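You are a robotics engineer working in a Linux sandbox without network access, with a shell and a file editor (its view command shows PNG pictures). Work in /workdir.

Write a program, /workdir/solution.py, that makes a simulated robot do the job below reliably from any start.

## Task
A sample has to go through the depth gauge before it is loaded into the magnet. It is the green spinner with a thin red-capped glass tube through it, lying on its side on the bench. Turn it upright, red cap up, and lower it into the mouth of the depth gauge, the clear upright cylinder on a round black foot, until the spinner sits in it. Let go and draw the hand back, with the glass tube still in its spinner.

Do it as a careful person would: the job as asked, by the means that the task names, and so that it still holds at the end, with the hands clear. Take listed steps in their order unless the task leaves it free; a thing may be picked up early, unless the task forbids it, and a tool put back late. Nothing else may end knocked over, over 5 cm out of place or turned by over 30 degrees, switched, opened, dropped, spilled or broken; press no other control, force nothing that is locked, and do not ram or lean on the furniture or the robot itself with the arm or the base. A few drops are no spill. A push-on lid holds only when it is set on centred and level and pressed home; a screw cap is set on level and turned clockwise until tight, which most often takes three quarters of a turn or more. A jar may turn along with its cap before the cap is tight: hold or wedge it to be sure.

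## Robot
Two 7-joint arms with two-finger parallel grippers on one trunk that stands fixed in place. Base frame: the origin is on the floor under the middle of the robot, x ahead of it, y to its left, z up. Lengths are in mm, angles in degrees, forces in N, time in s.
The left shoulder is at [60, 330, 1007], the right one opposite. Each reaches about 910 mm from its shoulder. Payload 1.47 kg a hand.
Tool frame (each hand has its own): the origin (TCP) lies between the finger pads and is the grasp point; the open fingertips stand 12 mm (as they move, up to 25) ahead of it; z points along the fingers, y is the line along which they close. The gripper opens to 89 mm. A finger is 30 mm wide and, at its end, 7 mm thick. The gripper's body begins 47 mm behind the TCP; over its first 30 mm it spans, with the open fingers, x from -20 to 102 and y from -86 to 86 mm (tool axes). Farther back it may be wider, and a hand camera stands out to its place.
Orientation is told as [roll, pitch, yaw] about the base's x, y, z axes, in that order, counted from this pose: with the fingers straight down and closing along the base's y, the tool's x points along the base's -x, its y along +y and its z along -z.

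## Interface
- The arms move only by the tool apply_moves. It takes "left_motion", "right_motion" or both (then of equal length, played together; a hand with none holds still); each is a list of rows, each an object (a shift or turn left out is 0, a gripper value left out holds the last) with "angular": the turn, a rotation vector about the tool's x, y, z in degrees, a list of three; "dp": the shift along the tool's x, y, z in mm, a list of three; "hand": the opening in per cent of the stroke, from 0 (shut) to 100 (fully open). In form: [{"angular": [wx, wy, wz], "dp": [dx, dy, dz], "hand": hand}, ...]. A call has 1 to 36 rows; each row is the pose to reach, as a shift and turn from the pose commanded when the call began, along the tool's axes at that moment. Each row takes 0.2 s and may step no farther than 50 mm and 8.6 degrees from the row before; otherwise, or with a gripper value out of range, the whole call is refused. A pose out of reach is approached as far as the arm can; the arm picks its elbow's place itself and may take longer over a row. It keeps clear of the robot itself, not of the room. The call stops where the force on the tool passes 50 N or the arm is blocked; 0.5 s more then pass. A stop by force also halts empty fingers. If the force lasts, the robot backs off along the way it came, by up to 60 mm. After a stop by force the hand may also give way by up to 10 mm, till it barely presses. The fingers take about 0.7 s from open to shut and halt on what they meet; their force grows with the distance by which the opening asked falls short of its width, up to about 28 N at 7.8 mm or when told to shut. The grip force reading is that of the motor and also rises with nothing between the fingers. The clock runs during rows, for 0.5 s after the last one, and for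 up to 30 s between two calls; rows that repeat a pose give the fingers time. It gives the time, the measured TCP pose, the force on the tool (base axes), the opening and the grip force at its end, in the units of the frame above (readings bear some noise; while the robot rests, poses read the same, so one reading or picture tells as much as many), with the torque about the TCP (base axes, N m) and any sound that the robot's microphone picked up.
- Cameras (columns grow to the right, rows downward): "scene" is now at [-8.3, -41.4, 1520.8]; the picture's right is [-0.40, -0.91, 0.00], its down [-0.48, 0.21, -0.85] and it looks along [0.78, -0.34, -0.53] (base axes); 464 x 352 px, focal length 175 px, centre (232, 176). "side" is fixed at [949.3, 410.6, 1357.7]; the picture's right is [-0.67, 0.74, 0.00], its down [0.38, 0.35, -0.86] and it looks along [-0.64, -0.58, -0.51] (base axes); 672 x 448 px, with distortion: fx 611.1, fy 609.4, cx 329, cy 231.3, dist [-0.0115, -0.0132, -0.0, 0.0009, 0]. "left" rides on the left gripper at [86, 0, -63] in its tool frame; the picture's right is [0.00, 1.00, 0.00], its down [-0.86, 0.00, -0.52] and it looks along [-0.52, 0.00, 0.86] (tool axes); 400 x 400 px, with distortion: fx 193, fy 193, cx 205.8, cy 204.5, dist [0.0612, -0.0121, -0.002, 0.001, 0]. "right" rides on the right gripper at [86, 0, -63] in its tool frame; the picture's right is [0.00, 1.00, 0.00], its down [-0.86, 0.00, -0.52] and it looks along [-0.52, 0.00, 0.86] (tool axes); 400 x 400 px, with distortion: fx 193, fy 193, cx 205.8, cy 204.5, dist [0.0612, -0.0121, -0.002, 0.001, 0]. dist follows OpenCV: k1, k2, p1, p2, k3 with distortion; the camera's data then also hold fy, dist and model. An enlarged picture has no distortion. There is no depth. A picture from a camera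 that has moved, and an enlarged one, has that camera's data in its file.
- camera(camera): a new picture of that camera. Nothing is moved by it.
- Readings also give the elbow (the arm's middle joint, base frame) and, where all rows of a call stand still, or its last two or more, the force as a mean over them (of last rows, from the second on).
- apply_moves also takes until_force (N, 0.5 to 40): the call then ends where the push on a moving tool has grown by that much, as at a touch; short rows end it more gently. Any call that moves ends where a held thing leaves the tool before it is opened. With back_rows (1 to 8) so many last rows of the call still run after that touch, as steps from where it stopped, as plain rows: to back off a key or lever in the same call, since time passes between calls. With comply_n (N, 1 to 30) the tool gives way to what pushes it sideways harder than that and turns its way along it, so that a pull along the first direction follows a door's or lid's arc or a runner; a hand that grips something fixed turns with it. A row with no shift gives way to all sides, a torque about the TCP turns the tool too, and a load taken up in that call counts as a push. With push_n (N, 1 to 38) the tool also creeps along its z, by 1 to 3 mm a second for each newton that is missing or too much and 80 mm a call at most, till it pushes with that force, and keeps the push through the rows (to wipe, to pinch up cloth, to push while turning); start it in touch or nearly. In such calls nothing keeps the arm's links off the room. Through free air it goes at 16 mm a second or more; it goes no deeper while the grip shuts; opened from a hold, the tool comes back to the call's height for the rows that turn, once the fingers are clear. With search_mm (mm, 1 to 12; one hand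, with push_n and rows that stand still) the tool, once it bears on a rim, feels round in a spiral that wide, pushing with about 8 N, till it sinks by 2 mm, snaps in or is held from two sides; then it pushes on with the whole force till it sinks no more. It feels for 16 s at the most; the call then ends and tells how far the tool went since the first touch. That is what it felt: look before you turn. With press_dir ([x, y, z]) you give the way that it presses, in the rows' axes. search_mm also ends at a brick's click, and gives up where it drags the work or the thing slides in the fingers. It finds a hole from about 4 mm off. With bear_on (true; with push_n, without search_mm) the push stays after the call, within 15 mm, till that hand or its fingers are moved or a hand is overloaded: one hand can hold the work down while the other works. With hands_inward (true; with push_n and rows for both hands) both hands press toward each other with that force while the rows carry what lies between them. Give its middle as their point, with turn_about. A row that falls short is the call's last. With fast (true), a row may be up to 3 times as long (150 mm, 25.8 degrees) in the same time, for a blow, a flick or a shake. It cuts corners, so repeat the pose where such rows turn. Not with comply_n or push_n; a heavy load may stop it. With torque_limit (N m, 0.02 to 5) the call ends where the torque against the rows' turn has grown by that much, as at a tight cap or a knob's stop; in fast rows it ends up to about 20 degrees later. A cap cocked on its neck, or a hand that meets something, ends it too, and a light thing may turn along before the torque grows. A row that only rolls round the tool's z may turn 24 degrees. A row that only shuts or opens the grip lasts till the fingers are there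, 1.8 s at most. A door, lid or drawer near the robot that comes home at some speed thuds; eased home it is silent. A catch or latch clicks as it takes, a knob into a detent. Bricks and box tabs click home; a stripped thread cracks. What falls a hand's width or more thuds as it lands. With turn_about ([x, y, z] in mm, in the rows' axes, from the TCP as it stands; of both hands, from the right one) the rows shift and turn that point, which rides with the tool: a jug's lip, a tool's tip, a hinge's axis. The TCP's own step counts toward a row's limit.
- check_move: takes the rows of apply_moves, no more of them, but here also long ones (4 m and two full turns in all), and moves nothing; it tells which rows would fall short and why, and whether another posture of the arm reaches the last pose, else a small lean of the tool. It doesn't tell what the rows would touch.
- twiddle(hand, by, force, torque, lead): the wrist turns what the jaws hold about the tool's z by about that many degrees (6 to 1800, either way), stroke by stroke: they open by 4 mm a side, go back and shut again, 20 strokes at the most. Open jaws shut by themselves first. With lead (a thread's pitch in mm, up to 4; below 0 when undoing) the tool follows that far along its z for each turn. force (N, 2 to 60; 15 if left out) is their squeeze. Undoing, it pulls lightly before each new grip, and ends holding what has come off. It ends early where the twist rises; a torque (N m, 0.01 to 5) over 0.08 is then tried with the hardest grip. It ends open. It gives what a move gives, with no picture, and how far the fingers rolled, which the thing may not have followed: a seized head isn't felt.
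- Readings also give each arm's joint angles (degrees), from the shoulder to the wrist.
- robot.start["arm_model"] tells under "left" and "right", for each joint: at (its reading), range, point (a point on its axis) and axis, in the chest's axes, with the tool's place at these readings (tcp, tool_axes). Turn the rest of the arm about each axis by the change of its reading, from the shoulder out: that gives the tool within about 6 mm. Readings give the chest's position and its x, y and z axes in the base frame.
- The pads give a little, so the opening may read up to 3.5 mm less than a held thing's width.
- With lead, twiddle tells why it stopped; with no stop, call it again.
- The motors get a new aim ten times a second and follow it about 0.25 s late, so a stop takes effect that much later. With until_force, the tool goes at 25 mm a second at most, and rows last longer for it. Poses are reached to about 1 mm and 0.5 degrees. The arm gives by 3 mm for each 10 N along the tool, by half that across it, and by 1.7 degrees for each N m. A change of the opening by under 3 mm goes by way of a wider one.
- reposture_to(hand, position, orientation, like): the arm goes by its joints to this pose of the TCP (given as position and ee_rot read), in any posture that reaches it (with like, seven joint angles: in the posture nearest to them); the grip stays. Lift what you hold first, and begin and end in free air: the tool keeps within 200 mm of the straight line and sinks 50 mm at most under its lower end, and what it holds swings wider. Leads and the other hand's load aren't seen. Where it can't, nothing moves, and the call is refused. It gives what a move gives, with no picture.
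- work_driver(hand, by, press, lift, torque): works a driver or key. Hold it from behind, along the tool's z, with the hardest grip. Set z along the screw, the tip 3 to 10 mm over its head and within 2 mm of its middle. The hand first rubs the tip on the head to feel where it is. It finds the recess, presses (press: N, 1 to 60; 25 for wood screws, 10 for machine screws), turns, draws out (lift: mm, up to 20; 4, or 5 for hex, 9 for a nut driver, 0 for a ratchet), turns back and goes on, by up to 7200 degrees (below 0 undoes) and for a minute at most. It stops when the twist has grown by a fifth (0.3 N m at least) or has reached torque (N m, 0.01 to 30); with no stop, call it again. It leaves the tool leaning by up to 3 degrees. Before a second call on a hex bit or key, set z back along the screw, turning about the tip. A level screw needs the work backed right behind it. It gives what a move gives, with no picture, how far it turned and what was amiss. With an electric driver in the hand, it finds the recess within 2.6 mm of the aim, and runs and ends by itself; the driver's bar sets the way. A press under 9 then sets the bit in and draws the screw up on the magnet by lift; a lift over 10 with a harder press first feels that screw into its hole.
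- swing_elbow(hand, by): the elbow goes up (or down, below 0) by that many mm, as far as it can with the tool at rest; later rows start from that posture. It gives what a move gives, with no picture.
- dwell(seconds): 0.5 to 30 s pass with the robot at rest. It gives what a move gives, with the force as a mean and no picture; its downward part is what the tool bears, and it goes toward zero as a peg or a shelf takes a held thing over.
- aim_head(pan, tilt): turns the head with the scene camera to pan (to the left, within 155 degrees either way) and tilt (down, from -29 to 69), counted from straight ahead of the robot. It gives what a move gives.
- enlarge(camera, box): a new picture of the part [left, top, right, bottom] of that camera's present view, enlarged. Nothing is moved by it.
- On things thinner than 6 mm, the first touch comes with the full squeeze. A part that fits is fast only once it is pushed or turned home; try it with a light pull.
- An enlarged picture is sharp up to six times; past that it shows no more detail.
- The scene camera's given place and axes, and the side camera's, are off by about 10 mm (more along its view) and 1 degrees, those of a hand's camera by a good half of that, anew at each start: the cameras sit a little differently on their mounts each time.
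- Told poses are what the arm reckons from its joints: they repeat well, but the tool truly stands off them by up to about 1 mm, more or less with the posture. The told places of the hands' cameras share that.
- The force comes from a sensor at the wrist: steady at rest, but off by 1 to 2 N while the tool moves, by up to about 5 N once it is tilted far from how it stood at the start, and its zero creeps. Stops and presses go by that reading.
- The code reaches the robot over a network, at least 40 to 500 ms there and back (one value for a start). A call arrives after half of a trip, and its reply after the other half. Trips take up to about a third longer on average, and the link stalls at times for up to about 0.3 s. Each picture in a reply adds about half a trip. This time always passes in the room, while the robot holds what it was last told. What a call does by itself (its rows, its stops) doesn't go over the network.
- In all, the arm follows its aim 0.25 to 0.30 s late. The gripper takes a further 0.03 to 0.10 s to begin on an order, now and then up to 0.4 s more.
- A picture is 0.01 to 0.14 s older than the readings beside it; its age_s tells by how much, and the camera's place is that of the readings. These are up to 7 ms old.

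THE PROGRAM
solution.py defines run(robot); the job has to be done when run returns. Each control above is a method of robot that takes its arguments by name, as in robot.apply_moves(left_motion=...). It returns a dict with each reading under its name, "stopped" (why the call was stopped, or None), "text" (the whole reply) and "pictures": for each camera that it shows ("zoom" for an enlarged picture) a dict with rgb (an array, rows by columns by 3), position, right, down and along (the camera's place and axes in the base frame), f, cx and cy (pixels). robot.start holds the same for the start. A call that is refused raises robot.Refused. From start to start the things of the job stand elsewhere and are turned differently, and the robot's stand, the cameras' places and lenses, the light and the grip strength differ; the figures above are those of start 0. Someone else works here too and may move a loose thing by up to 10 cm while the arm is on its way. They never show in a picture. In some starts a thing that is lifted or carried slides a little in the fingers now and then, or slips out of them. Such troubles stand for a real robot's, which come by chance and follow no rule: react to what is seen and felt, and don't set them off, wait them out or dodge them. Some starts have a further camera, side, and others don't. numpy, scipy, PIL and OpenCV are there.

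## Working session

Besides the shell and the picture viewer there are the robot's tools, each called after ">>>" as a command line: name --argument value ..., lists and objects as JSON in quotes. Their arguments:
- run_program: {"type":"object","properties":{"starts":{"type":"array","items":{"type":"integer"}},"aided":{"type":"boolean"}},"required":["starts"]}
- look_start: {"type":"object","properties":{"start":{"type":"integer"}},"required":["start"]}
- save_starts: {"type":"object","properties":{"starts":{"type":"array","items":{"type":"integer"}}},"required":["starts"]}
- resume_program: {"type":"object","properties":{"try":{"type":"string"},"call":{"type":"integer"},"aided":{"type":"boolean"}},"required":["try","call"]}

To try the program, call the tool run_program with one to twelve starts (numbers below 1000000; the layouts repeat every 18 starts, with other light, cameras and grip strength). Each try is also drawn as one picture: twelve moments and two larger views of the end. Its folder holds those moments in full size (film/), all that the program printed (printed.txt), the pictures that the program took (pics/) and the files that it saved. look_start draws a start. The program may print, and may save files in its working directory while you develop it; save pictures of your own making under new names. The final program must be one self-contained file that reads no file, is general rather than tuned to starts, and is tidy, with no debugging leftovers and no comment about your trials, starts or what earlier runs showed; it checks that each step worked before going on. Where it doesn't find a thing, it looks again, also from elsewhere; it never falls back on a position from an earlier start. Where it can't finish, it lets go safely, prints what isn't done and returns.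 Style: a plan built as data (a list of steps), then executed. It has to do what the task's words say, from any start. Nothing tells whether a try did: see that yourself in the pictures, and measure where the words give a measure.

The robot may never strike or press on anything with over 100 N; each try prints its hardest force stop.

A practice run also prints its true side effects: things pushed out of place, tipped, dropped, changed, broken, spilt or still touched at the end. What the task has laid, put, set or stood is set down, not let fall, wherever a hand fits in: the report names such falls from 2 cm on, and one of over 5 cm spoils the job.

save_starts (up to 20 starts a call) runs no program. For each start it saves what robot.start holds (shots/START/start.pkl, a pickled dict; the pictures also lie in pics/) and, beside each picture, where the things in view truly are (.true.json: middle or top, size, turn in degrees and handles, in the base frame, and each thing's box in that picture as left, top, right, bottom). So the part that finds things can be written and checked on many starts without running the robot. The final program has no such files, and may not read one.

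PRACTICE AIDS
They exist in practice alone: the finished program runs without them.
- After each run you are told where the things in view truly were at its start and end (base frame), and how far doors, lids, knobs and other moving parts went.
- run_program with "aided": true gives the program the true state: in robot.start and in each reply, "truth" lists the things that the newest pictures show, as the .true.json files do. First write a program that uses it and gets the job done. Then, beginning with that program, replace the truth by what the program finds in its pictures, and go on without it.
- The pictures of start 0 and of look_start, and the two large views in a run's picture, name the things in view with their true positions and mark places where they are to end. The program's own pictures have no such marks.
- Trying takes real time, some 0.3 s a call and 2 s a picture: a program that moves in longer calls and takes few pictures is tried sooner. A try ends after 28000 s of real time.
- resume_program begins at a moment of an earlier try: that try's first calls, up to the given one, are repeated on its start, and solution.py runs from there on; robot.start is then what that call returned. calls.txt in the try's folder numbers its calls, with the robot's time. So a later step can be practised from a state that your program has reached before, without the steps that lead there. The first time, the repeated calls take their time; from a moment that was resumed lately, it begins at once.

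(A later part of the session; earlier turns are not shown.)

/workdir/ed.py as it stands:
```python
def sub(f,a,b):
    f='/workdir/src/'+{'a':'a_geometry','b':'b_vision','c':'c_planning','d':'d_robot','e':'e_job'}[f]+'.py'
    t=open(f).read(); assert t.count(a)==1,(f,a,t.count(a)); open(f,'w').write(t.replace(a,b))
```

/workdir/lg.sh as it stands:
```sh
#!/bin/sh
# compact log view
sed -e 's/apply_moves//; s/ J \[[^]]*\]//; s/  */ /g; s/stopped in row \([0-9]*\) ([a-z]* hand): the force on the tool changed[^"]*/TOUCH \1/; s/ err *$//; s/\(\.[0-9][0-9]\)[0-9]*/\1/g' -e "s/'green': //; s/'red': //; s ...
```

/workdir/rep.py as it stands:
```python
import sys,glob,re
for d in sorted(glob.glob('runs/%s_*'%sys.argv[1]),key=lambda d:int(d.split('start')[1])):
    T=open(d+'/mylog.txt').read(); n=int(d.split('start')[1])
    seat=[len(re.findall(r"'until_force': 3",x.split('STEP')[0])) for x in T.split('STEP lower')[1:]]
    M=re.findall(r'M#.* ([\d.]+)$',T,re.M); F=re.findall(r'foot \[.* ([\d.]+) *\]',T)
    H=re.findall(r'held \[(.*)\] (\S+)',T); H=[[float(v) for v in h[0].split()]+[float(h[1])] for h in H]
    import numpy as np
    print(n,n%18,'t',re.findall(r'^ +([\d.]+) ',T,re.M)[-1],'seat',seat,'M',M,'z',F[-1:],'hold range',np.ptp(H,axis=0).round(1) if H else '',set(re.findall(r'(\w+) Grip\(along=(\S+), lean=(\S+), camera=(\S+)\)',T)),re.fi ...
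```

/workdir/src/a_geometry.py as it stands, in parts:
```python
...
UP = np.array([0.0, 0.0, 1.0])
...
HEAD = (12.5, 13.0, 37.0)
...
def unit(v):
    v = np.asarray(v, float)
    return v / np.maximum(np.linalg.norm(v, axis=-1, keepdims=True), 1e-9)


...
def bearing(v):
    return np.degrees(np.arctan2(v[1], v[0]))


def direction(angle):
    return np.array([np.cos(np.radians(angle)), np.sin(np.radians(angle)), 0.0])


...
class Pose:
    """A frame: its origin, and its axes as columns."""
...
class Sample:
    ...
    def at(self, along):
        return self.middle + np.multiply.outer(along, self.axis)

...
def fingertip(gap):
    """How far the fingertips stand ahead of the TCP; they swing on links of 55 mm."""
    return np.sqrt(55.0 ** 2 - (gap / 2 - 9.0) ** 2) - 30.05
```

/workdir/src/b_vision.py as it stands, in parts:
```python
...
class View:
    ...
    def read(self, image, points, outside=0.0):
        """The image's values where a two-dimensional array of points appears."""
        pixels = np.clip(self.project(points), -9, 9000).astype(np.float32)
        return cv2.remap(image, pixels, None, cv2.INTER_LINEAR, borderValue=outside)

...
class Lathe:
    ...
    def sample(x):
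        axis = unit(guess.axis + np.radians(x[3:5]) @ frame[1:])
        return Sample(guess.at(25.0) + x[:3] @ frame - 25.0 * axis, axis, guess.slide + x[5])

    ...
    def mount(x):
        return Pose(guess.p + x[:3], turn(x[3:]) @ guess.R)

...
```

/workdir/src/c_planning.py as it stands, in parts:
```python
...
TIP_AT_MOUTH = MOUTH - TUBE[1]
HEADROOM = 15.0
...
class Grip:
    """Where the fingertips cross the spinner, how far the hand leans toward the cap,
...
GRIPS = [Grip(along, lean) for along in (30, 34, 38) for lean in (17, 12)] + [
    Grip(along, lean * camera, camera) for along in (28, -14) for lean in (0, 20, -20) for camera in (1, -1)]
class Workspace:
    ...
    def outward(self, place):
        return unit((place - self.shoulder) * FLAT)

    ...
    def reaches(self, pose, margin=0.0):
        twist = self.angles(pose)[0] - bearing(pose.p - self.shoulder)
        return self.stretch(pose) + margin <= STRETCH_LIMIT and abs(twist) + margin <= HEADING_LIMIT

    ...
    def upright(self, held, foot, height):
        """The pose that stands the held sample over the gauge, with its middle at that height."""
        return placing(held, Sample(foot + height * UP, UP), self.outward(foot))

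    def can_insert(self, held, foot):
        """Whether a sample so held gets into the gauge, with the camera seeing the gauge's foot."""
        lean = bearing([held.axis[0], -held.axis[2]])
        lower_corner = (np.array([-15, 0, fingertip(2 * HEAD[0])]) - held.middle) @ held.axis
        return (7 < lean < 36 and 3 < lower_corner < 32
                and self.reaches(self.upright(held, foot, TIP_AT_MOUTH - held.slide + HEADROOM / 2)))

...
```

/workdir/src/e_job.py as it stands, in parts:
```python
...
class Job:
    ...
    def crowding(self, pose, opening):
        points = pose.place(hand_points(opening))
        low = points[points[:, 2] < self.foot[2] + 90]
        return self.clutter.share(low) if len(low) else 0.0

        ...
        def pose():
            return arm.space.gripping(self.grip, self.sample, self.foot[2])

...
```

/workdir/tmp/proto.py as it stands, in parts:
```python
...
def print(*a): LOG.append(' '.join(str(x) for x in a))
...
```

>>> run_program --starts '[32,33,34,35,36,37,38,41,46,47,49,24]'

```text
start 32: the program ran to its end; ended at 121 s after 100 calls; force stops 0; side effects: none; picture: runs/010_start32/film.png
truly, at the start (base frame, mm): loaded spinner middle [684.0, 14.0, 811.0], turned 0.0 degrees; depth gauge top [727.0, 40.0, 881.0], turned -90.0 degrees; bare spinner middle [717.0, 205.0, 843.0], turned -30.0 degrees; bare spinner middle [717.0, 250.0, 843.0], turned -49.0 degrees
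truly, at the end (base frame, mm): loaded spinner middle [727.0, 40.0, 918.0], turned 75.0 degrees; depth gauge top [727.0, 40.0, 881.0], turned -90.0 degrees; tube cap middle [702.0, 466.0, 982.0], turned -90.0 degrees; tube cap middle [702.0, 498.0, 982.0], turned -90.0 degrees; tube cap middle [702.0, 530.0, 982.0], turned -90.0 degrees; tube cap middle [702.0, 562.0, 982.0], turned -90.0 degrees; empty blue-capped tube middle [702.0, 466.0, 895.0], turned -90.0 degrees; empty white-capped tube middle [702.0, 498.0, 895.0], turned -90.0 degrees; tube cap middle [702.0, 594.0, 982.0], turned -90.0 degrees
Could not see how the sample sits in the fingers: the sample has slipped out of the fingers.
Done: the spinner sits upright in the depth gauge with its tube, and the hands are clear.

start 33: the program ran to its end; ended at 153 s after 96 calls; force stops 0; side effects: none; picture: runs/010_start33/film.png
truly, at the start (base frame, mm): loaded spinner middle [693.0, 15.0, 811.0], turned -11.0 degrees; depth gauge top [793.0, 40.0, 881.0], turned -90.0 degrees
truly, at the end (base frame, mm): loaded spinner middle [793.0, 40.0, 918.0], turned 100.0 degrees; depth gauge top [793.0, 40.0, 881.0], turned -90.0 degrees; tube cap middle [768.0, 466.0, 982.0], turned -90.0 degrees
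Could not lift the sample: the right hand was stopped (stopped in row 4 (right hand): the held thing left the tool; the commanded pose is now the measured one).
Done: the spinner sits upright in the depth gauge with its tube, and the hands are clear.

start 34: the program ran to its end; ended at 79 s after 61 calls; force stops 0; side effects: none; picture: runs/010_start34/film.png
truly, at the start (base frame, mm): loaded spinner middle [643.0, 15.0, 811.0], turned -11.0 degrees; depth gauge top [785.0, 40.0, 881.0], turned -90.0 degrees; mounted red-capped tube middle [641.0, 30.0, 810.0], turned -11.0 degrees; tube cap middle [650.0, -56.0, 817.0], turned -11.0 degrees
truly, at the end (base frame, mm): loaded spinner middle [785.0, 40.0, 918.0], turned 42.0 degrees; depth gauge top [785.0, 40.0, 881.0], turned -90.0 degrees; tube cap middle [760.0, 466.0, 982.0], turned -90.0 degrees; tube cap middle [760.0, 498.0, 982.0], turned -90.0 degrees
Done: the spinner sits upright in the depth gauge with its tube, and the hands are clear.

start 35: the program ran to its end; ended at 81 s after 58 calls; force stops 0; side effects: none; picture: runs/010_start35/film.png
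truly, at the start (base frame, mm): loaded spinner middle [643.0, -35.0, 811.0], turned -11.0 degrees; depth gauge top [830.0, 73.0, 881.0], turned -90.0 degrees; tube cap middle [650.0, -106.0, 817.0], turned -10.0 degrees; mounted red-capped tube middle [641.0, -19.0, 810.0], turned -11.0 degrees
truly, at the end (base frame, mm): loaded spinner middle [830.0, 74.0, 918.0], turned 43.0 degrees; depth gauge top [830.0, 73.0, 881.0], turned -90.0 degrees
Done: the spinner sits upright in the depth gauge with its tube, and the hands are clear.

start 36: the program ran to its end; ended at 99 s after 57 calls; force stops 0; side effects: none; picture: runs/010_start36/film.png
truly, at the start (base frame, mm): loaded spinner middle [637.0, -36.0, 811.0], turned -1.0 degrees; depth gauge top [681.0, -10.0, 881.0], turned -90.0 degrees; bare spinner middle [636.0, 155.0, 843.0], turned -30.0 degrees; bare spinner middle [636.0, 200.0, 843.0], turned -49.0 degrees; tube cap middle [621.0, 416.0, 982.0], turned -90.0 degrees; bare spinner middle [636.0, 245.0, 843.0], turned -71.0 degrees; spinner block middle [636.0, 200.0, 828.0], turned -90.0 degrees; bare spinner middle [636.0, 290.0, 843.0], turned -90.0 degrees
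truly, at the end (base frame, mm): loaded spinner middle [681.0, -10.0, 918.0], turned 72.0 degrees; depth gauge top [681.0, -10.0, 881.0], turned -90.0 degrees; tube cap middle [621.0, 416.0, 982.0], turned -90.0 degrees; tube cap middle [621.0, 448.0, 982.0], turned -90.0 degrees; tube cap middle [621.0, 480.0, 982.0], turned -90.0 degrees; tube cap middle [621.0, 512.0, 982.0], turned -90.0 degrees; empty blue-capped tube middle [621.0, 416.0, 895.0], turned -90.0 degrees; tube cap middle [621.0, 544.0, 982.0], turned -90.0 degrees; empty white-capped tube middle [621.0, 448.0, 895.0], turned -90.0 degrees; filled yellow-capped tube middle [621.0, 480.0, 895.0], turned -90.0 degrees; tube cap middle [621.0, 576.0, 982.0], turned -90.0 degrees; filled green-capped tube middle [621.0, 512.0, 895.0], turned -90.0 degrees; bare spinner middle [636.0, 290.0, 843.0], turned -90.0 degrees; bare spinner middle [636.0, 245.0, 843.0], turned -71.0 degrees; filled blue-capped tube middle [621.0, 544.0, 895.0], turned -90.0 degrees; bare spinner middle [636.0, 200.0, 843.0], turned -49.0 degrees
Done: the spinner sits upright in the depth gauge with its tube, and the hands are clear.

start 37: the program ran to its end; ended at 83 s after 70 calls; force stops 0; side effects: none; picture: runs/010_start37/film.png
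truly, at the start (base frame, mm): loaded spinner middle [643.0, 15.0, 811.0], turned -11.0 degrees; depth gauge top [830.0, 99.0, 881.0], turned -90.0 degrees
truly, at the end (base frame, mm): loaded spinner middle [831.0, 100.0, 918.0], turned 44.0 degrees; depth gauge top [830.0, 99.0, 881.0], turned -90.0 degrees
Done: the spinner sits upright in the depth gauge with its tube, and the hands are clear.

start 38: the program ran to its end; ended at 73 s after 51 calls; force stops 0; side effects: none; picture: runs/010_start38/film.png
truly, at the start (base frame, mm): loaded spinner middle [693.0, 15.0, 811.0], turned -11.0 degrees; depth gauge top [880.0, -5.0, 881.0], turned -90.0 degrees
truly, at the end (base frame, mm): loaded spinner middle [880.0, -5.0, 918.0], turned 36.0 degrees; depth gauge top [880.0, -5.0, 881.0], turned -90.0 degrees
Done: the spinner sits upright in the depth gauge with its tube, and the hands are clear.

start 41: the program ran to its end; ended at 146 s after 106 calls; force stops 0; side effects: none; picture: runs/010_start41/film.png
truly, at the start (base frame, mm): loaded spinner middle [693.0, 65.0, 811.0], turned -11.0 degrees; depth gauge top [880.0, 48.0, 881.0], turned -90.0 degrees
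truly, at the end (base frame, mm): loaded spinner middle [880.0, 48.0, 918.0], turned 39.0 degrees; depth gauge top [880.0, 48.0, 881.0], turned -90.0 degrees
Could not lead the tube into the gauge's mouth: the sample has slid too far in the fingers.
Done: the spinner sits upright in the depth gauge with its tube, and the hands are clear.

start 46: the program ran to its end; ended at 82 s after 61 calls; force stops 0; side effects: none; picture: runs/010_start46/film.png
truly, at the start (base frame, mm): loaded spinner middle [587.0, 64.0, 811.0], turned -1.0 degrees; depth gauge top [632.0, 90.0, 881.0], turned -90.0 degrees; tube cap middle [591.0, -7.0, 817.0], turned -1.0 degrees; bare spinner middle [587.0, 255.0, 843.0], turned -30.0 degrees; tube cap middle [572.0, 516.0, 982.0], turned -90.0 degrees; bare spinner middle [587.0, 300.0, 843.0], turned -49.0 degrees
truly, at the end (base frame, mm): loaded spinner middle [632.0, 90.0, 918.0], turned 82.0 degrees; depth gauge top [632.0, 90.0, 881.0], turned -90.0 degrees; tube cap middle [572.0, 516.0, 982.0], turned -90.0 degrees; tube cap middle [572.0, 548.0, 982.0], turned -90.0 degrees; tube cap middle [572.0, 580.0, 982.0], turned -90.0 degrees; bare spinner middle [587.0, 345.0, 843.0], turned -71.0 degrees; bare spinner middle [587.0, 300.0, 843.0], turned -49.0 degrees; bare spinner middle [587.0, 390.0, 843.0], turned -90.0 degrees; empty blue-capped tube middle [572.0, 516.0, 895.0], turned -90.0 degrees; bare spinner middle [587.0, 255.0, 843.0], turned -30.0 degrees; tube cap middle [572.0, 612.0, 982.0], turned -90.0 degrees; tube cap middle [632.0, 90.0, 989.0], turned 82.0 degrees; spinner block middle [587.0, 300.0, 828.0], turned -90.0 degrees; empty white-capped tube middle [572.0, 548.0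, 895.0], turned -90.0 degrees; tube cap middle [572.0, 644.0, 982.0], turned -90.0 degrees; filled yellow-capped tube middle [572.0, 580.0, 895.0], turned -90.0 degrees
Done: the spinner sits upright in the depth gauge with its tube, and the hands are clear.

start 47: the program ran to its end; ended at 166 s after 90 calls; force stops 0; side effects: none; picture: runs/010_start47/film.png
truly, at the start (base frame, mm): loaded spinner middle [693.0, 15.0, 811.0], turned -11.0 degrees; depth gauge top [880.0, 86.0, 881.0], turned -90.0 degrees
truly, at the end (base frame, mm): loaded spinner middle [880.0, 86.0, 918.0], turned -1.0 degrees; depth gauge top [880.0, 86.0, 881.0], turned -90.0 degrees
Done: the spinner sits upright in the depth gauge with its tube, and the hands are clear.

start 49: the program ran to its end; ended at 134 s after 92 calls; force stops 0; side effects: none; picture: runs/010_start49/film.png
truly, at the start (base frame, mm): loaded spinner middle [693.0, -36.0, 811.0], turned -10.0 degrees; depth gauge top [735.0, -20.0, 881.0], turned -90.0 degrees; bare spinner middle [708.0, 155.0, 843.0], turned -30.0 degrees; bare spinner middle [708.0, 200.0, 843.0], turned -49.0 degrees; bare spinner middle [708.0, 245.0, 843.0], turned -71.0 degrees; spinner block middle [708.0, 200.0, 828.0], turned -90.0 degrees; tube cap middle [693.0, 416.0, 982.0], turned -90.0 degrees
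truly, at the end (base frame, mm): loaded spinner middle [736.0, -20.0, 918.0], turned 69.0 degrees; depth gauge top [735.0, -20.0, 881.0], turned -90.0 degrees; tube cap middle [693.0, 416.0, 982.0], turned -90.0 degrees; tube cap middle [693.0, 448.0, 982.0], turned -90.0 degrees; tube cap middle [693.0, 480.0, 982.0], turned -90.0 degrees; tube cap middle [693.0, 512.0, 982.0], turned -90.0 degrees; empty blue-capped tube middle [693.0, 416.0, 895.0], turned -90.0 degrees; empty white-capped tube middle [693.0, 448.0, 895.0], turned -90.0 degrees; filled yellow-capped tube middle [693.0, 480.0, 895.0], turned -90.0 degrees; filled green-capped tube middle [693.0, 512.0, 895.0], turned -90.0 degrees; bare spinner middle [708.0, 290.0, 843.0], turned -90.0 degrees
Could not turn the sample upright over the gauge: the right hand was stopped (stopped in row 8 (right hand): the held thing left the tool; the commanded pose is now the measured one).
Done: the spinner sits upright in the depth gauge with its tube, and the hands are clear.

start 24: the program ran to its end; ended at 85 s after 64 calls; force stops 0; side effects: none; picture: runs/010_start24/film.png
truly, at the start (base frame, mm): loaded spinner middle [693.0, 65.0, 811.0], turned -11.0 degrees; depth gauge top [812.0, 90.0, 881.0], turned -90.0 degrees; tube cap middle [700.0, -6.0, 817.0], turned -10.0 degrees
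truly, at the end (base frame, mm): loaded spinner middle [812.0, 90.0, 918.0], turned 43.0 degrees; depth gauge top [812.0, 90.0, 881.0], turned -90.0 degrees
Done: the spinner sits upright in the depth gauge with its tube, and the hands are clear.
```

```bash
cd /workdir && python rep.py 010; ./lg.sh 010_start41 | cut -c1-230 | sed -n 25,140p
```

```text
24 6 t 85.0 seat [1] M ['0.99'] z ['799.86'] hold range [3.6 0.2 1.2 1.6] {('right', '34', '17', '1')} [] 
32 14 t 121.1 seat [1] M ['1.0'] z ['799.91'] hold range [0.7 0.4 4.  7.2] {('right', '30', '17', '1')} [] 
33 15 t 153.0 seat [1] M ['0.99'] z ['800.13'] hold range [0.4 0.2 0.2 1.8] {('right', '30', '17', '1')} [] 
34 16 t 78.8 seat [1] M ['0.99'] z ['800.61'] hold range [0.9 0.1 0.1 0.8] {('right', '30', '17', '1')} [] 
35 17 t 81.3 seat [1] M ['0.99'] z ['800.55'] hold range [0.2 0.1 0.1 0.1] {('right', '30', '17', '1')} [] 
36 0 t 98.4 seat [1] M ['0.99'] z ['800.62'] hold range [0.2 0.  0.2 0.2] {('right', '30', '17', '1')} [] 
37 1 t 82.9 seat [1] M ['0.99'] z ['800.35'] hold range [ 9.7  0.7 26.2 25.7] {('right', '30', '17', '1')} [] 
38 2 t 73.2 seat [1] M ['0.98'] z ['798.64'] hold range [0.2 0.1 0.1 0.2] {('right', '30', '17', '1')} [] 
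41 5 t 145.5 seat [1] M ['0.99'] z ['800.38'] hold range [3.8 0.3 3.  4.1] {('right', '34', '17', '1'), ('right', '30', '17', '1')} [] 
46 10 t 82.1 seat [1] M ['0.99'] z ['799.91'] hold range [2.3 0.2 2.1 2.4] {('right', '30', '17', '1')} [] 
47 11 t 166.0 seat [1] M ['0.99', '0.98'] z ['800.26'] hold range [1.7 0.2 0.9 0.1] {('right', '30', '17', '1'), ('left', '30', '17', '1')} [] 
49 13 t 133.8 seat [1] M ['1.0'] z ['800.22'] hold range [1.5 0.5 4.4 4.6] {('right', '38', '12', '1'), ('right', '38', '17', '1')} ['thud'] 
 costs left [ inf inf inf inf inf inf 108. 109. inf 111. 112. inf 114. 115. inf 117. 118. inf] [(90.2, 0.0), (90.2, 0.0), (90.2, 0.0)]
STEP reach for the spinner
 22.1 right 6 [ 0.28 -77.56 40.18] -> [674.1, 4.3, 979.4] F [-0.3, 0.4, 0.8] gap 88.8
 23.2 dwell right 0 {'seconds': 0.5} -> [675.2, 2.5, 977.0] F [-0.4, 0.0, -0.2] gap 88.8
 G#15 [880.64 47.93 800.59] -> [880.43 48.32 800.44] 0.8
 24.7 right 2 [0. 0. 0.] 38.20 -> [675.3, 2.2, 976.6] F [-0.3, 0.2, 0.1] gap 33.5
 29.3 right 11 {uf4} [ 12.24 -23.03 98.24] -> [696.8, 14.7, 878.5] F [-0.2, 0.0, 0.0] gap 33.5
 S#16 [692.96 65.21 810.6 ] -> [692.67 64.88 811.3 ] [ 0.1 -0.99 0.09] 0.1 {0.98, 1.0, 1.0}
 31.9 right 6 {uf4} [-1.26 -1.04 46.29] -> [696.5, 25.5, 833.4] F [-0.1, 0.0, 0.2] gap 33.5
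 34.2 right 10 {uf3} [ 2.29 0. 10.76] -> [696.7, 25.3, 827.7] F [-0.6, 0.2, 1.1] gap 33.5 ["TOUCH 9"] 
 35.0 right 1 [-0.33 0. -1.56] -> [696.6, 26.4, 828.7] F [-0.2, -0.1, 0.1] gap 33.5
STEP grip the spinner
 36.2 right 2 [0. 0. 0.] 16.85 -> [696.6, 26.3, 829.5] F [-0.7, 0.8, 0.9] gap 24.3
STEP lift the sample
 37.5 right 4 [ -5.22 2.41 -29.56] -> [694.3, 24.0, 859.4] F [-0.3, 0.6, -0.5] gap 24.3
STEP see how the sample sits in the fingers
 38.6 dwell right 0 {'seconds': 0.5} -> [694.2, 24.3, 859.2] F [-0.3, 0.4, -0.5] gap 24.3
 S#17 [690.27 62.81 840.87] -> [690.11 63.09 840.86] [ 0.1 -0.99 0.08] 0.1 {1.0, 1.0, 0.79} err held [-34.43 0.18 25.93] 16.7
STEP turn the sample upright over the gauge
 46.1 right 33 [ -49.57 -173.49 -227.3 ] -> [866.7, 42.3, 1092.2] F [-0.7, -0.7, -0.2] gap 24.3
 47.1 dwell right 0 {'seconds': 0.5} -> [866.6, 42.5, 1091.7] F [-0.8, -0.6, 0.0] gap 24.3
STEP lead the tube into the gauge's mouth
 48.2 dwell right 0 {'seconds': 0.5} -> [866.6, 42.8, 1091.5] F [-1.0, -0.6, -0.1] gap 24.3
 S#18 [ 880.21 49.15 1051.1 ] -> [ 881.86 50.12 1050.78] [-0.06 -0.04 1. ] 0.1 {1.0, 1.0, 0.79} err held [-34.19 -0. 27.85] 20.8
PRINT Could not lead the tube into the gauge's mouth: the sample has slid too far in the fingers.
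 50.4 dwell right 0 {'seconds': 1.5} -> [866.6, 42.8, 1091.6] F [-0.9, -0.7, -0.1] gap 24.3
STEP see how the sample sits in the fingers
 51.4 dwell right 0 {'seconds': 0.5} -> [866.6, 42.8, 1091.5] F [-1.0, -0.6, -0.1] gap 24.3
 S#19 [ 881.86 50.12 1050.78] -> [ 881.86 50.13 1050.75] [-0.06 -0.04 1. ] 0.1 {1.0, 1.0, 0.79} err held [-34.21 -0.01 27.87] 20.8
STEP lay the sample down for a better grip
 58.5 right 31 [-161.73 -59.36 -130.59] -> [685.7, 25.5, 975.5] F [-0.7, -0.4, -0.5] gap 24.3
 59.6 dwell right 0 {'seconds': 0.5} -> [686.0, 25.7, 974.6] F [-0.6, -0.3, -0.4] gap 24.3
 65.7 right 14 {uf4} [ 38.62 0.02 132. ] -> [686.3, 25.7, 836.8] F [-0.3, 0.3, 0.1] gap 24.3
 68.3 right 14 {uf3} [ 4.49 0. 15.36] -> [686.1, 25.6, 829.0] F [-0.1, 0.0, 0.3] gap 24.3 ["TOUCH 10"] 
 69.7 right 3 [-0.14 -0. -0.48] 38.20 -> [686.2, 25.8, 830.0] F [-0.4, 0.3, -0.2] gap 33.5
 71.2 right 5 [ -0. -0. -50.] -> [683.9, 11.6, 877.9] F [-0.5, 0.2, -0.3] gap 33.5
STEP measure the gauge and the sample from close by
 75.8 right 20 [ -80.38 -7.51 -105.44] -> [698.7, 57.9, 1000.9] F [-0.2, 0.2, -0.4] gap 33.5
 76.8 dwell right 0 {'seconds': 0.5} -> [698.9, 57.4, 1000.8] F [-0.2, -0.3, -0.1] gap 33.5
 78.2 right 2 [0. 0. 0.] 100.0 -> [698.9, 57.4, 1000.8] F [-0.2, -0.2, -0.2] gap 88.8
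 G#21 [880.43 48.32 800.59] -> [880.58 48.59 800.33] 0.85
 S#22 [692.67 64.88 811.99] -> [693.29 66.95 810.3 ] [-0.17 -0.98 0.07] 0.4 {0.95, 0.87, 0.96}
 C#23
 81.5 right 11 [-78.46 57.66 -68.72] -> [594.8, -0.5, 1012.1] F [0.0, 0.2, -0.7] gap 88.8
 82.5 dwell right 0 {'seconds': 0.5} -> [594.8, -0.4, 1012.6] F [0.2, 0.2, -0.4] gap 88.8
 G#25 [880.58 48.59 800.33] -> [880.51 48.27 800.42] 1.0
 S#26 [693.29 66.95 810.3 ] -> [693.17 66.74 810.5 ] [-0.17 -0.98 0.08] 0.2 {0.66, 1.0, 1.0}
 C#27
STEP choose a hand and a grip
 costs right [ 0. 1. 2. 3. 4. 5. inf inf 8. inf inf 111. inf inf 114. inf inf 117.] [(97.5, 0.0), (96.6, 0.0), (98.6, 0.0)]
 costs left [ inf 3. inf 5. inf 7. 108. 109. inf 111. 112. inf 114. 115. 116. 117. 118. 119.] [(97.5, 0.0), (96.6, 0.0), (98.6, 0.0)]
STEP reach for the spinner
 85.2 right 7 [-12.24 -88.93 34.19] -> [681.4, 19.6, 976.8] F [0.0, 0.4, -0.6] gap 88.8
 86.2 dwell right 0 {'seconds': 0.5} -> [681.7, 19.5, 976.6] F [-0.5, 0.2, 0.0] gap 88.8
 G#28 [880.51 48.27 800.38] -> [880.31 48.54 800.39] 0.85
 87.9 right 2 [0. 0. 0.] 38.20 -> [681.7, 19.5, 976.6] F [-0.3, 0.4, 0.0] gap 33.5
 92.4 right 10 {uf4} [18.97 -3.05 96.69] -> [685.5, 21.4, 878.5] F [-0.3, 0.3, -0.3] gap 33.5
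 S#29 [693.17 66.74 810.5 ] -> [692.9 66.21 811.54] [-0.17 -0.98 0.09] 0.1 {0.96, 1.0, 1.0}
 95.0 right 6 {uf4} [-0.35 0.3 46.07] -> [686.8, 31.8, 833.3] F [-0.3, 0.3, -0.1] gap 33.5
 97.2 right 10 {uf3} [ 2.28 -0. 10.76] -> [687.0, 31.8, 827.7] F [-0.4, 0.0, 0.3] gap 33.5 ["TOUCH 8"] 
 98.0 right 1 [-0.33 0. -1.57] -> [686.6, 31.8, 829.1] F [-0.5, 0.2, 0.0] gap 33.5
STEP grip the spinner
 99.2 right 2 [0. 0. 0.] 16.85 -> [686.6, 31.8, 829.1] F [-0.3, 0.2, -0.2] gap 24.3
STEP lift the sample
 100.5 right 4 [ -6.22 0. -29.35] -> [687.1, 30.5, 859.2] F [0.1, 0.0, -0.3] gap 24.3
STEP see how the sample sits in the fingers
 101.6 dwell right 0 {'seconds': 0.5} -> [687.0, 30.9, 859.0] F [0.0, 0.1, -0.4] gap 24.3
 S#30 [693.3 65.31 841.44] -> [692.99 65.55 841.09] [-0.17 -0.98 0.08] 0.1 {1.0, 1.0, 0.92} err held [-30.67 -0.04 24.83] 16.8
STEP turn the sample upright over the gauge
 109.5 right 35 [ -88.44 -175.34 -214.84] -> [866.0, 42.0, 1088.2] F [-1.0, -0.6, -0.3] gap 24.3
 110.5 dwell right 0 {'seconds': 0.5} -> [866.9, 42.9, 1087.6] F [-0.8, -0.7, -0.4] gap 24.3
STEP lead the tube into the gauge's mouth
 111.6 dwell right 0 {'seconds': 0.5} -> [866.9, 42.9, 1087.6] F [-1.0, -0.7, -0.5] gap 24.3
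 S#31 [ 880.56 49.19 1051.11] -> [ 881.48 49.67 1049.46] [-0.03 -0.02 1. ] 0.1 {1.0, 1.0, 0.85} err held [-31.96 -0.08 26.3 ] 18.5
 G#32 [880.31 48.54 800.38] -> [880.68 49.12 800.41] 0.89
 113.0 right 3 {uf5} [-4.97 0.25 1.43] -> [866.3, 42.2, 1082.6] F [-0.9, -0.8, -0.2] gap 24.3
 114.1 dwell right 0 {'seconds': 0.5} -> [866.2, 42.3, 1082.8] F [-0.9, -0.7, -0.2] gap 24.3
 S#33 [ 879.54 48.56 1044.13] -> [ 879.54 48.53 1044.08] [ 0. -0. 1.] 0.1 {1.0, 1.0, 0.85} err held [-32. -0.05 26.3 ] 18.4
 G#34 [880.41 48.83 800.38] -> [880.29 49. 800.34] 0.9
 117.7 right 14 {uf3} [-66.15 -0.36 22.31] -> [866.3, 42.3, 1012.7] F [-1.0, -0.8, -0.1] gap 24.3
STEP lower the spinner into its seat
 118.8 dwell right 0 {'seconds': 0.5} -> [866.3, 42.4, 1012.4] F [-0.8, -0.7, -0.4] gap 24.3
 S#35 [879.64 48.63 973.68] -> [879.63 48.66 973.66] [ 0. -0. 1.] 0.1 {1.0, 1.0, 0.83} err held [-32.02 -0.09 26.31] 18.4
 G#36 [880.09 48.65 800.38] -> [880.34 49. 800.4 ] 0.78
 120.4 right 4 {uf5} [0.65 0.08 0.13] -> [867.0, 42.4, 1013.4] F [-1.1, -0.7, -0.3] gap 24.3
 121.5 dwell right 0 {'seconds': 0.5} -> [867.1, 42.3, 1013.6] F [-1.3, -0.7, -0.2] gap 24.3
 S#37 [880.73 48.55 974.96] -> [880.74 48.52 974.97] [-0. -0. 1.] 0.1 {1.0, 1.0, 0.83} err held [-32.01 -0.06 26.31] 18.4
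 G#38 [880.11 48.67 800.38] -> [880.24 49. 800.38] 0.78
 123.1 right 4 {uf5} [-0.72 -0.37 -0.16] -> [866.5, 42.7, 1012.6] F [-0.6, -0.4, -0.5] gap 24.3
 124.2 dwell right 0 {'seconds': 0.5} -> [866.4, 43.0, 1013.0] F [-0.7, -0.4, -0.3] gap 24.3
 S#39 [879.69 48.86 974.19] -> [879.68 48.87 974.23] [0. 0.01 1. ] 0.1 {1.0, 1.0, 0.85} err held [-31.98 -0.06 26.29] 18.5
 G#40 [880.08 48.66 800.38] -> [880.22 48.92 800.44] 0.78
 125.8 right 4 {uf5} [-0.08 0.61 0. ] -> [866.5, 41.8, 1012.4] F [-1.1, -0.9, 0.1] gap 24.3
 126.9 dwell right 0 {'seconds': 0.5} -> [866.5, 41.8, 1012.9] F [-1.1, -0.9, 0.1] gap 24.3
 S#41 [880.13 48.19 974.34] -> [880.13 48.21 974.3 ] [-0. -0.01 1. ] 0.1 {1.0, 1.0, 0.81} err held [-32.01 -0.07 26.3 ] 18.4
 G#42 [880.1 48.61 800.38] -> [880.42 48.92 800.53] 0.78
 134.1 right 33 {uf3} [-61.65 -0.05 20.36] -> [866.4, 42.4, 956.7] F [-1.1, -0.4, 0.5] gap 24.3 ["TOUCH 31"] 
 135.1 dwell right 0 {'seconds': 0.5} -> [866.4, 42.3, 956.7] F [-1.0, -0.3, 0.4] gap 24.3
 S#43 [880.03 48.71 918.1 ] -> [880.07 48.73 918.39] [-0.01 -0.01 1. ] 0.1 {0.81, 1.0, 0.79} err held [-31.72 -0.08 26.26] 18.7
STEP let go
 136.7 right 2 [0. 0. 0.] 61.79 -> [866.4, 42.3, 956.7] F [-1.0, -0.5, 0.0] gap 54.3
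 138.6 right 6 [ -0. -0. -80.] -> [797.7, 9.8, 981.4] F [-0.9, -0.9, -0.3] gap 54.3
STEP check that the spinner sits in the gauge with its tube
 140.0 right 2 [0. 0. 0.] 100.0 -> [797.7, 9.9, 981.4] F [-0.9, -0.9, 0.0] gap 88.3
 G#44 [880.26 48.61 800.38] -> [880.32 48.91 800.39] 0.83
 S#45 [880.26 48.61 918.38] -> [879.89 48.47 918.77] [-0.01 -0. 1. ] 0.0 {0.77, 1.0, 0.83}
STEP draw the hand back
 144.4 right 18 [ -2.32 134.53 -548.88] -> [379.6, -330.1, 1151.3] F [-0.3, -0.2, 0.1] gap 88.3
 145.5 dwell right 0 {'seconds': 0.5} -> [379.6, -330.1, 1151.3] F [0.0, -0.2, -0.1] gap 88.3
PRINT Done: the spinner sits upright in the depth gauge with its tube, and the hands are clear.
```

```bash
cd /workdir && for s in 24 41 49; do grep -h "costs right" runs/010_start$s/mylog.txt | sed 's/  */ /g'; done; ./lg.sh 010_start37 | cut -c1-200 | grep -A60 "STEP lift"; ./lg.sh 010_start38 | cut -c1-200 | grep "G#\|M#"
```

```text
 costs right [ inf inf 2. inf 4. inf inf inf 8. inf inf 111. inf inf inf inf inf inf] [(34.9, 0.0), (33.1, 0.0), (36.7, 0.0)]
 costs right [ inf inf 2. inf 4. inf inf inf 8. inf inf 111. inf inf inf inf inf inf] [(90.2, 0.0), (90.2, 0.0), (90.2, 0.0)]
 costs right [ 0. 1. 2. 3. 4. 5. inf inf 8. inf inf 111. inf inf 114. inf inf 117.] [(97.5, 0.0), (96.6, 0.0), (98.6, 0.0)]
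 costs right [inf inf 35. 37. 4. 6. inf inf inf inf inf inf inf inf inf inf inf inf] [(-2.6, 0.0), (-2.7, 0.0), (0.7, 0.0)]
 costs right [inf inf 6. 17. 6. 5. inf inf inf inf inf inf inf inf inf inf inf inf] [(0.5, 0.0), (-1.0, 0.0), (3.7, 0.0)]
STEP lift the sample
 36.4 right 4 [ -6.1 -0. -29.37] -> [646.0, -21.0, 858.8] F [-0.1, -0.1, -0.1] gap 24.5
STEP see how the sample sits in the fingers
 37.7 dwell right 0 {'seconds': 0.5} -> [646.0, -21.0, 858.5] F [-0.2, -0.2, 0.1] gap 24.5
 S#17 [643. 14.03 840.39] -> [642.83 17.99 843.58] [ 0.08 -1. -0.04] -0.1 {0.0, 0.9, 0.06} err held [-35.31 -0.57 22.49] 9.3
 S#18 [642.83 17.99 843.58] -> [643.03 17.69 850.13] [ 0.08 -0.99 -0.14] -0.1 {0.0, 0.9, 0.04} err held [-36.32 -0.76 16. ] 3.6
 S#19 [643.03 17.69 850.13] -> [642.75 16.54 854.67] [ 0.09 -0.98 -0.2 ] -0.1 {0.0, 0.78, 0.04} err held [-36.14 -0.39 11.32] 0.2
 S#20 [643. 14.03 840.39] -> [642.9 12.63 827.24] [ 0.09 -0.97 0.23] -0.6 {1.0, 1.0, 0.75} err held [-26.8 -0.07 37.41] 25.2
 S#21 [642.9 12.63 827.24] -> [642.92 12.45 827.3 ] [ 0.09 -0.97 0.24] -0.7 {1.0, 1.0, 0.75} err held [-26.63 -0.07 37.31] 25.2
STEP turn the sample upright over the gauge
 46.0 right 34 [-138.39 -174.55 -209.78] -> [810.6, 88.8, 1092.2] F [-0.2, 0.6, 0.5] gap 24.5
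 47.1 dwell right 0 {'seconds': 0.5} -> [810.8, 88.3, 1091.7] F [0.4, 0.9, 0.3] gap 24.5
STEP lead the tube into the gauge's mouth
 48.1 dwell right 0 {'seconds': 0.5} -> [810.8, 88.2, 1091.7] F [0.3, 0.9, 0.4] gap 24.5
 S#22 [ 830.32 99.09 1051.68] -> [ 830.35 99.1 1051.34] [ 0. -0. 1.] -0.7 {1.0, 1.0, 0.65} err held [-26.93 -0.07 37.48] 25.2
 G#23 [830.66 98.36 800.35] -> [830.59 99.87 799.96] 0.89
 52.3 right 16 {uf3} [-69.74 -0.09 32.83] -> [810.7, 88.8, 1015.2] F [0.3, 0.8, 0.3] gap 24.5
STEP lower the spinner into its seat
 53.3 dwell right 0 {'seconds': 0.5} -> [810.9, 88.5, 1015.3] F [0.5, 0.5, 0.0] gap 24.5
 S#24 [830.45 99.4 974.94] -> [829.3 98.86 973.19] [-0.01 -0.01 1. ] -0.7 {1.0, 1.0, 0.67} err held [-29.05 -0.15 37.09] 25.9
 G#25 [830.36 99.53 800.35] -> [830.3 99.74 800.18] 0.82
 55.2 right 5 {uf5} [ 1.73 -0.13 0.68] -> [812.0, 88.9, 1016.5] F [0.4, 0.4, 0.4] gap 24.5
 56.3 dwell right 0 {'seconds': 0.5} -> [812.0, 88.9, 1016.4] F [0.3, 0.6, 0.3] gap 24.5
 S#26 [829.91 99.07 974.03] -> [829.92 99.08 973.98] [0. 0. 1.] -0.7 {1.0, 1.0, 0.65} err held [-29.09 -0.16 37.12] 25.9
 G#27 [830.07 99.39 800.35] -> [830.2 99.82 799.98] 0.77
 58.7 right 4 {uf5} [ 0.29 -0.43 0.08] -> [812.2, 89.2, 1017.1] F [0.0, 0.7, -0.5] gap 24.5
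 59.8 dwell right 0 {'seconds': 0.5} -> [812.2, 89.2, 1017.0] F [0.1, 0.5, -0.6] gap 24.5
 S#28 [830.48 99.35 974.73] -> [830.48 99.36 974.68] [-0.01 0. 1. ] -0.7 {1.0, 1.0, 0.6} err held [-29.13 -0.16 37.15] 25.8
 G#29 [830.02 99.5 800.35] -> [830.29 99.69 799.9 ] 0.79
 61.4 right 4 {uf5} [-0.36 -0.11 0.01] -> [811.5, 88.9, 1016.0] F [-0.1, 0.8, -0.2] gap 24.5
 62.5 dwell right 0 {'seconds': 0.5} -> [811.4, 89.1, 1016.6] F [0.3, 0.6, -0.1] gap 24.5
 S#30 [829.44 99.07 974.13] -> [829.45 99.07 974.12] [0. 0. 1.] -0.7 {1.0, 1.0, 0.62} err held [-29.14 -0.16 37.16] 25.8
 G#31 [830.1 99.36 800.35] -> [830.32 99.69 800.09] 0.77
 65.0 right 4 {uf5} [0.28 0.19 0.4 ] -> [812.5, 89.7, 1016.3] F [0.2, 0.4, 0.0] gap 24.5
 71.8 right 33 {uf3} [-58.06 -0.19 28. ] -> [812.5, 89.7, 961.0] F [0.2, 1.2, 1.5] gap 24.5 ["TOUCH 31"] 
 72.9 dwell right 0 {'seconds': 0.5} -> [812.5, 89.7, 961.0] F [-0.1, 0.9, 1.1] gap 24.5
 S#32 [830.59 99.9 918.59] -> [830.57 99.95 918.61] [-0. -0. 1.] -0.7 {1.0, 1.0, 0.65} err held [-29.12 -0.21 37.15] 25.9
STEP let go
 74.4 right 2 [0. 0. 0.] 61.79 -> [812.5, 89.7, 961.0] F [-0.3, 0.8, 0.2] gap 54.2
 76.2 right 6 [ 0. 0. -80.] -> [749.6, 53.3, 996.0] F [0.2, 0.6, 0.0] gap 54.2
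STEP check that the spinner sits in the gauge with its tube
 77.6 right 2 [0. 0. 0.] 100.0 -> [749.5, 53.5, 995.3] F [-0.3, 0.8, 0.3] gap 88.5
 G#33 [830.01 99.3 800.35] -> [830.13 99.33 800.02] 0.85
 S#34 [830.01 99.3 918.35] -> [830.14 99.58 919.09] [-0.01 -0.01 1. ] -0.3 {0.8, 1.0, 0.88}
STEP draw the hand back
 81.9 right 17 [ -81.28 152.59 -527.42] -> [379.8, -330.0, 1152.4] F [-0.7, 0.0, -0.3] gap 88.5
 82.9 dwell right 0 {'seconds': 0.5} -> [380.4, -329.4, 1152.5] F [0.0, -0.3, 0.1] gap 88.5
PRINT Done: the spinner sits upright in the depth gauge with its tube, and the hands are clear.
 G#1 [822. -4. 840.] -> [880.02 -4.02 799.07] 0.91
 M#4 [ 1.68 1.21 -2.88] [0.13 0.45 0.3 ] 0.98
 G#6 [880.02 -4.02 799.07] -> [880.1 -4.36 798.38] 0.84
 G#10 [880.1 -4.36 798.38] -> [880.44 -5.42 798.89] 0.88
 G#13 [880.44 -5.42 798.64] -> [879.92 -5.4 798.23] 0.83
 G#17 [879.92 -5.4 798.64] -> [879.53 -3.63 798.18] 0.9
 G#19 [879.77 -4.07 798.64] -> [879.68 -4.07 798.41] 0.78
 G#21 [879.93 -4.47 798.64] -> [879.84 -3.79 798.36] 0.84
```

```bash
cd /workdir && python - <<'E'
from ed import sub
sub('c','''    """Where the fingertips cross the spinner, how far the hand leans toward the cap,
    and whether its camera is on the cap's side (1) or the other (-1)."""
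    along: float
    lean: float
    camera: int = 1
''','''    along: float  # where the fingertips cross the spinner
    lean: float  # of the hand toward the cap
    camera: int = 1  # on the cap's side (1) or on the other (-1)
    tilt: float = 0.0  # of the hand round the sample toward the shoulder
''')
sub('c','''        out = unit(toward - (toward @ sample.axis) * sample.axis)
        cos, sin = direction(self.lean)[:2]
        x, z = self.camera * (cos * sample.axis - sin * out), -sin * sample.axis - cos * out
        crossing = sample.at(self.along)
        room = crossing[2] - 15 * abs(x[2]) - bench - 1.2
        depth = min(11.0, room / max(out[2], 0.01))
        return Pose(crossing - depth * out - fingertip(self.width) * z, np.column_stack([x, np.cross(z, x), z]))
''','''        out = unit(toward - (toward @ sample.axis) * sample.axis)
        cos, sin = direction(self.lean)[:2]
        x, z = self.camera * (cos * sample.axis - sin * out), -sin * sample.axis - cos * out
        R = np.column_stack([x, np.cross(z, x), z])
        crossing = sample.at(self.along)
        room = crossing[2] - np.abs(R[2]) @ [15, self.opening / 2 + 7, 0] - bench - 1.2
        depth = min(11.0, room / max(out[2], 0.01))
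        return Pose(crossing - depth * out - fingertip(self.width) * z, R)
''')
sub('c','''    Grip(along, lean * camera, camera) for along in (28, -14) for lean in (0, 20, -20) for camera in (1, -1)]
''','''    Grip(along - 0.2 * lean, lean, camera, tilt) for along, tilt in ((25, 0), (-14, 0), (25, 12), (25, 20))
    for lean in (0, 20, -20, 45, -45) for camera in (1, -1) if lean * camera < 30]
''')
sub('c','''        return grip.pose(sample, -self.outward(sample.middle) if sample.stands else UP, bench)
''','''        inward = -self.outward(sample.middle)
        if sample.stands:
            return grip.pose(sample, inward, bench)
        beside = np.cross(UP, sample.axis)
        return grip.pose(sample, UP + np.tan(np.radians(grip.tilt)) * np.sign(beside @ inward) * beside, bench)
''')
sub('c','''    def can_insert(self, held, foot):
        """Whether a sample so held gets into the gauge, with the camera seeing the gauge's foot."""
        lean = bearing([held.axis[0], -held.axis[2]])
        lower_corner = (np.array([-15, 0, fingertip(2 * HEAD[0])]) - held.middle) @ held.axis
        return (7 < lean < 36 and 3 < lower_corner < 32
                and self.reaches(self.upright(held, foot, TIP_AT_MOUTH - held.slide + HEADROOM / 2)))
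''','''    def can_insert(self, held, foot, margin=0.0):
        """Whether a sample is held firmly by its head, and so that it gets into the gauge in the camera's sight."""
        lean, tip = bearing([held.axis[0], -held.axis[2]]), fingertip(2 * HEAD[0])
        lower_corner = (np.array([-15, 0, tip]) - held.middle) @ held.axis
        return (7 < lean < 36 and 3 < lower_corner < 32 and held.at(HEAD[2])[2] < tip - 4
                and self.reaches(self.upright(held, foot, TIP_AT_MOUTH - held.slide + HEADROOM / 2), margin))
''')
sub('e','''        return (GRIPS.index(grip) + 10 * max(4 - clearance, 0) + max(42 - sight_past_head, 0)
                + 2 * (arm is not self.arm) + 100 * (not arm.space.can_insert(held, self.foot))
                + 2000 * self.crowding(pose, grip.opening) + 60 * self.failed_grips.count((arm, grip)))
''','''        return (GRIPS.index(grip)
                + 10 * max(4 - clearance, 0)
                + max(42 - sight_past_head, 0)
                + 2000 * self.crowding(pose, grip.opening)
                + 6 * (arm is not self.arm)
                + 3 * (not arm.space.can_insert(held, self.foot, margin=12))
                + 100 * (not arm.space.can_insert(held, self.foot))
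                + 60 * self.failed_grips.count((arm, grip)))
''')
sub('b','''    Returns x and, for each colour, the share of its outline that lies on an edge.
''','''    Returns x and, for each colour in sight, the share of its outline that lies on an edge.
''')
sub('b','on_edge.count(colour) / max(count, 15) for colour, count in sought.items()}','on_edge.count(colour) / count for colour, count in sought.items() if count >= 12}')
sub('b','return guess + x, match["dark"]','return guess + x, match.get("dark", 0)')
sub('b','return guess + x, match["clear"]','return guess + x, match.get("clear", 0)')
sub('b','return mount(x), match["dark"]','return mount(x), match.get("dark", 0)')
sub('d','''        if min(match.values()) > 0.35 and sum(match.values()) > 1.6 and shift < doubt / 2:
            return sample
        if sum(match.values()) < 0.5:
            return None
''','''        shares = list(match.values())
        if len(shares) < 2 or np.mean(shares) < 0.17:
            return None
        if min(shares) > 0.35 and np.mean(shares) > 0.55 and shift < doubt / 2:
            return sample
''')
E
python - <<'E'
import glob,re,numpy as np
for d in sorted(glob.glob('/workdir/runs/010_*')):
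    T=open(d+'/mylog.txt').read().split('STEP grip')[0]
    print(d[-2:],[np.round([float(v) for v in m.split()[:2]]).tolist() for m in re.findall(r'S#\d+ .*?-> \[(.*?)\]',T)])
E
ls runs/010_start32; cat runs/010_start32/printed.txt | head
```

```text
24 [[695.0, 68.0], [693.0, 65.0], [694.0, 65.0], [693.0, 64.0]]
32 [[699.0, 13.0], [695.0, 15.0], [684.0, 15.0], [684.0, 15.0], [685.0, 15.0], [683.0, 15.0]]
33 [[684.0, 19.0], [692.0, 16.0], [692.0, 16.0], [693.0, 16.0], [692.0, 15.0]]
34 [[640.0, 10.0], [643.0, 15.0], [643.0, 15.0], [643.0, 15.0], [643.0, 14.0]]
35 [[637.0, -22.0], [642.0, -24.0], [643.0, -36.0], [643.0, -35.0], [643.0, -35.0], [643.0, -36.0]]
36 [[635.0, -43.0], [637.0, -36.0], [637.0, -36.0], [637.0, -36.0], [637.0, -38.0]]
37 [[653.0, 18.0], [643.0, 15.0], [643.0, 15.0], [643.0, 15.0], [643.0, 14.0]]
38 [[693.0, 15.0], [692.0, 16.0], [693.0, 15.0], [692.0, 14.0]]
41 [[692.0, 57.0], [693.0, 66.0], [693.0, 66.0], [693.0, 65.0], [693.0, 65.0]]
46 [[582.0, 61.0], [587.0, 65.0], [587.0, 65.0], [587.0, 64.0], [587.0, 63.0]]
47 [[701.0, -15.0], [693.0, -27.0], [693.0, 15.0], [693.0, 14.0], [693.0, 13.0]]
49 [[690.0, -40.0], [693.0, -35.0], [693.0, -35.0], [694.0, -36.0], [693.0, -36.0]]
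calls.txt
film
film.png
log.pkl
mylog.txt
pics
printed.txt
solution.py
Could not see how the sample sits in the fingers: the sample has slipped out of the fingers.
Done: the spinner sits upright in the depth gauge with its tube, and the hands are clear.
```

```bash
cd /workdir && ./lg.sh 010_start47 | cut -c1-200 | sed -n 4,30p
```

```text
STEP find the gauge and the sample
 7.9 aim_head right 0 {'pan': 0, 'tilt': 43} -> [380.0, -330.1, 1152.5] F [-0.1, 0.0, 0.0] gap 88.7
 9.3 dwell right 0 {'seconds': 0.5} -> [380.0, -330.2, 1152.5] F [-0.2, 0.1, 0.1] gap 88.7
 G#1 [788. 46. 880.] -> [884.95 52.01 809.53] 0.87
 S#2 [695.73 -17.09 820.93] -> [700.8 -14.9 816.11] [ 0.08 -0.99 0.09] 0.3 {0.98, 1.0, 0.98}
STEP measure the gauge and the sample from close by
 15.2 right 14 [348.66 325.26 144.32] -> [704.4, 19.4, 1008.1] F [-0.8, 0.7, 0.2] gap 88.7
 16.6 dwell right 0 {'seconds': 0.5} -> [704.7, 18.7, 1007.9] F [-0.3, 0.2, 0.3] gap 88.7
 M#4 [ 1.9 -5.24 0.23] [-0.04 0.12 0.01] 0.99
 G#6 [884.95 52.01 809.53] -> [991.12 108.4 597.36] 0.18
 G#7 [874. 82. 809.53] -> [880.43 86.05 800.68] 0.87
 S#8 [700.8 -14.9 816.11] -> [693.12 -27.3 817.97] [-0.03 -1. 0.09] 0.3 {0.11, 0.0, 0.27}
 S#9 [692.93 13.53 812.08] -> [693.1 14.97 811.38] [ 0.1 -0.99 0.08] -0.1 {0.98, 0.87, 0.98}
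 C#10
 23.8 right 11 [-84.46 23.12 -65.83] -> [598.3, -4.0, 1013.9] F [0.0, -0.1, 0.4] gap 88.7
 25.1 dwell right 0 {'seconds': 0.5} -> [598.6, -4.5, 1013.6] F [-0.3, -0.3, 0.1] gap 88.7
 G#12 [880.43 86.05 800.68] -> [880.94 85.18 800.4 ] 0.99
 S#13 [693.1 14.97 811.38] -> [692.9 14.29 811.59] [ 0.1 -0.99 0.08] -0.1 {0.85, 1.0, 1.0}
 C#14
STEP choose a hand and a grip
 costs right [100. 101. 102. 103. 104. 105. inf inf 108. inf inf 111. inf inf 114. inf inf 117.] [(117.9, 0.0), (114.2, 0.0), (119.7, 0.0)]
 costs left [ inf inf inf inf inf inf inf inf inf 111. 112. inf 114. 115. inf 117. 118. inf] [(117.9, 0.0), (114.2, 0.0), (119.7, 0.0)]
STEP reach for the spinner
 30.0 right 6 [ 33.25 -80.56 56. ] -> [689.6, -34.7, 978.1] F [0.0, 0.4, 0.0] gap 88.7
 31.4 dwell right 0 {'seconds': 0.5} -> [689.5, -34.6, 977.8] F [-0.1, 0.3, 0.0] gap 88.7
 G#15 [880.94 85.18 800.54] -> [880.94 85.15 800.4 ] 0.84
 34.4 right 2 [0. 0. 0.] 38.20 -> [690.6, -35.0, 977.0] F [-0.3, 0.5, 0.1] gap 33.6
```

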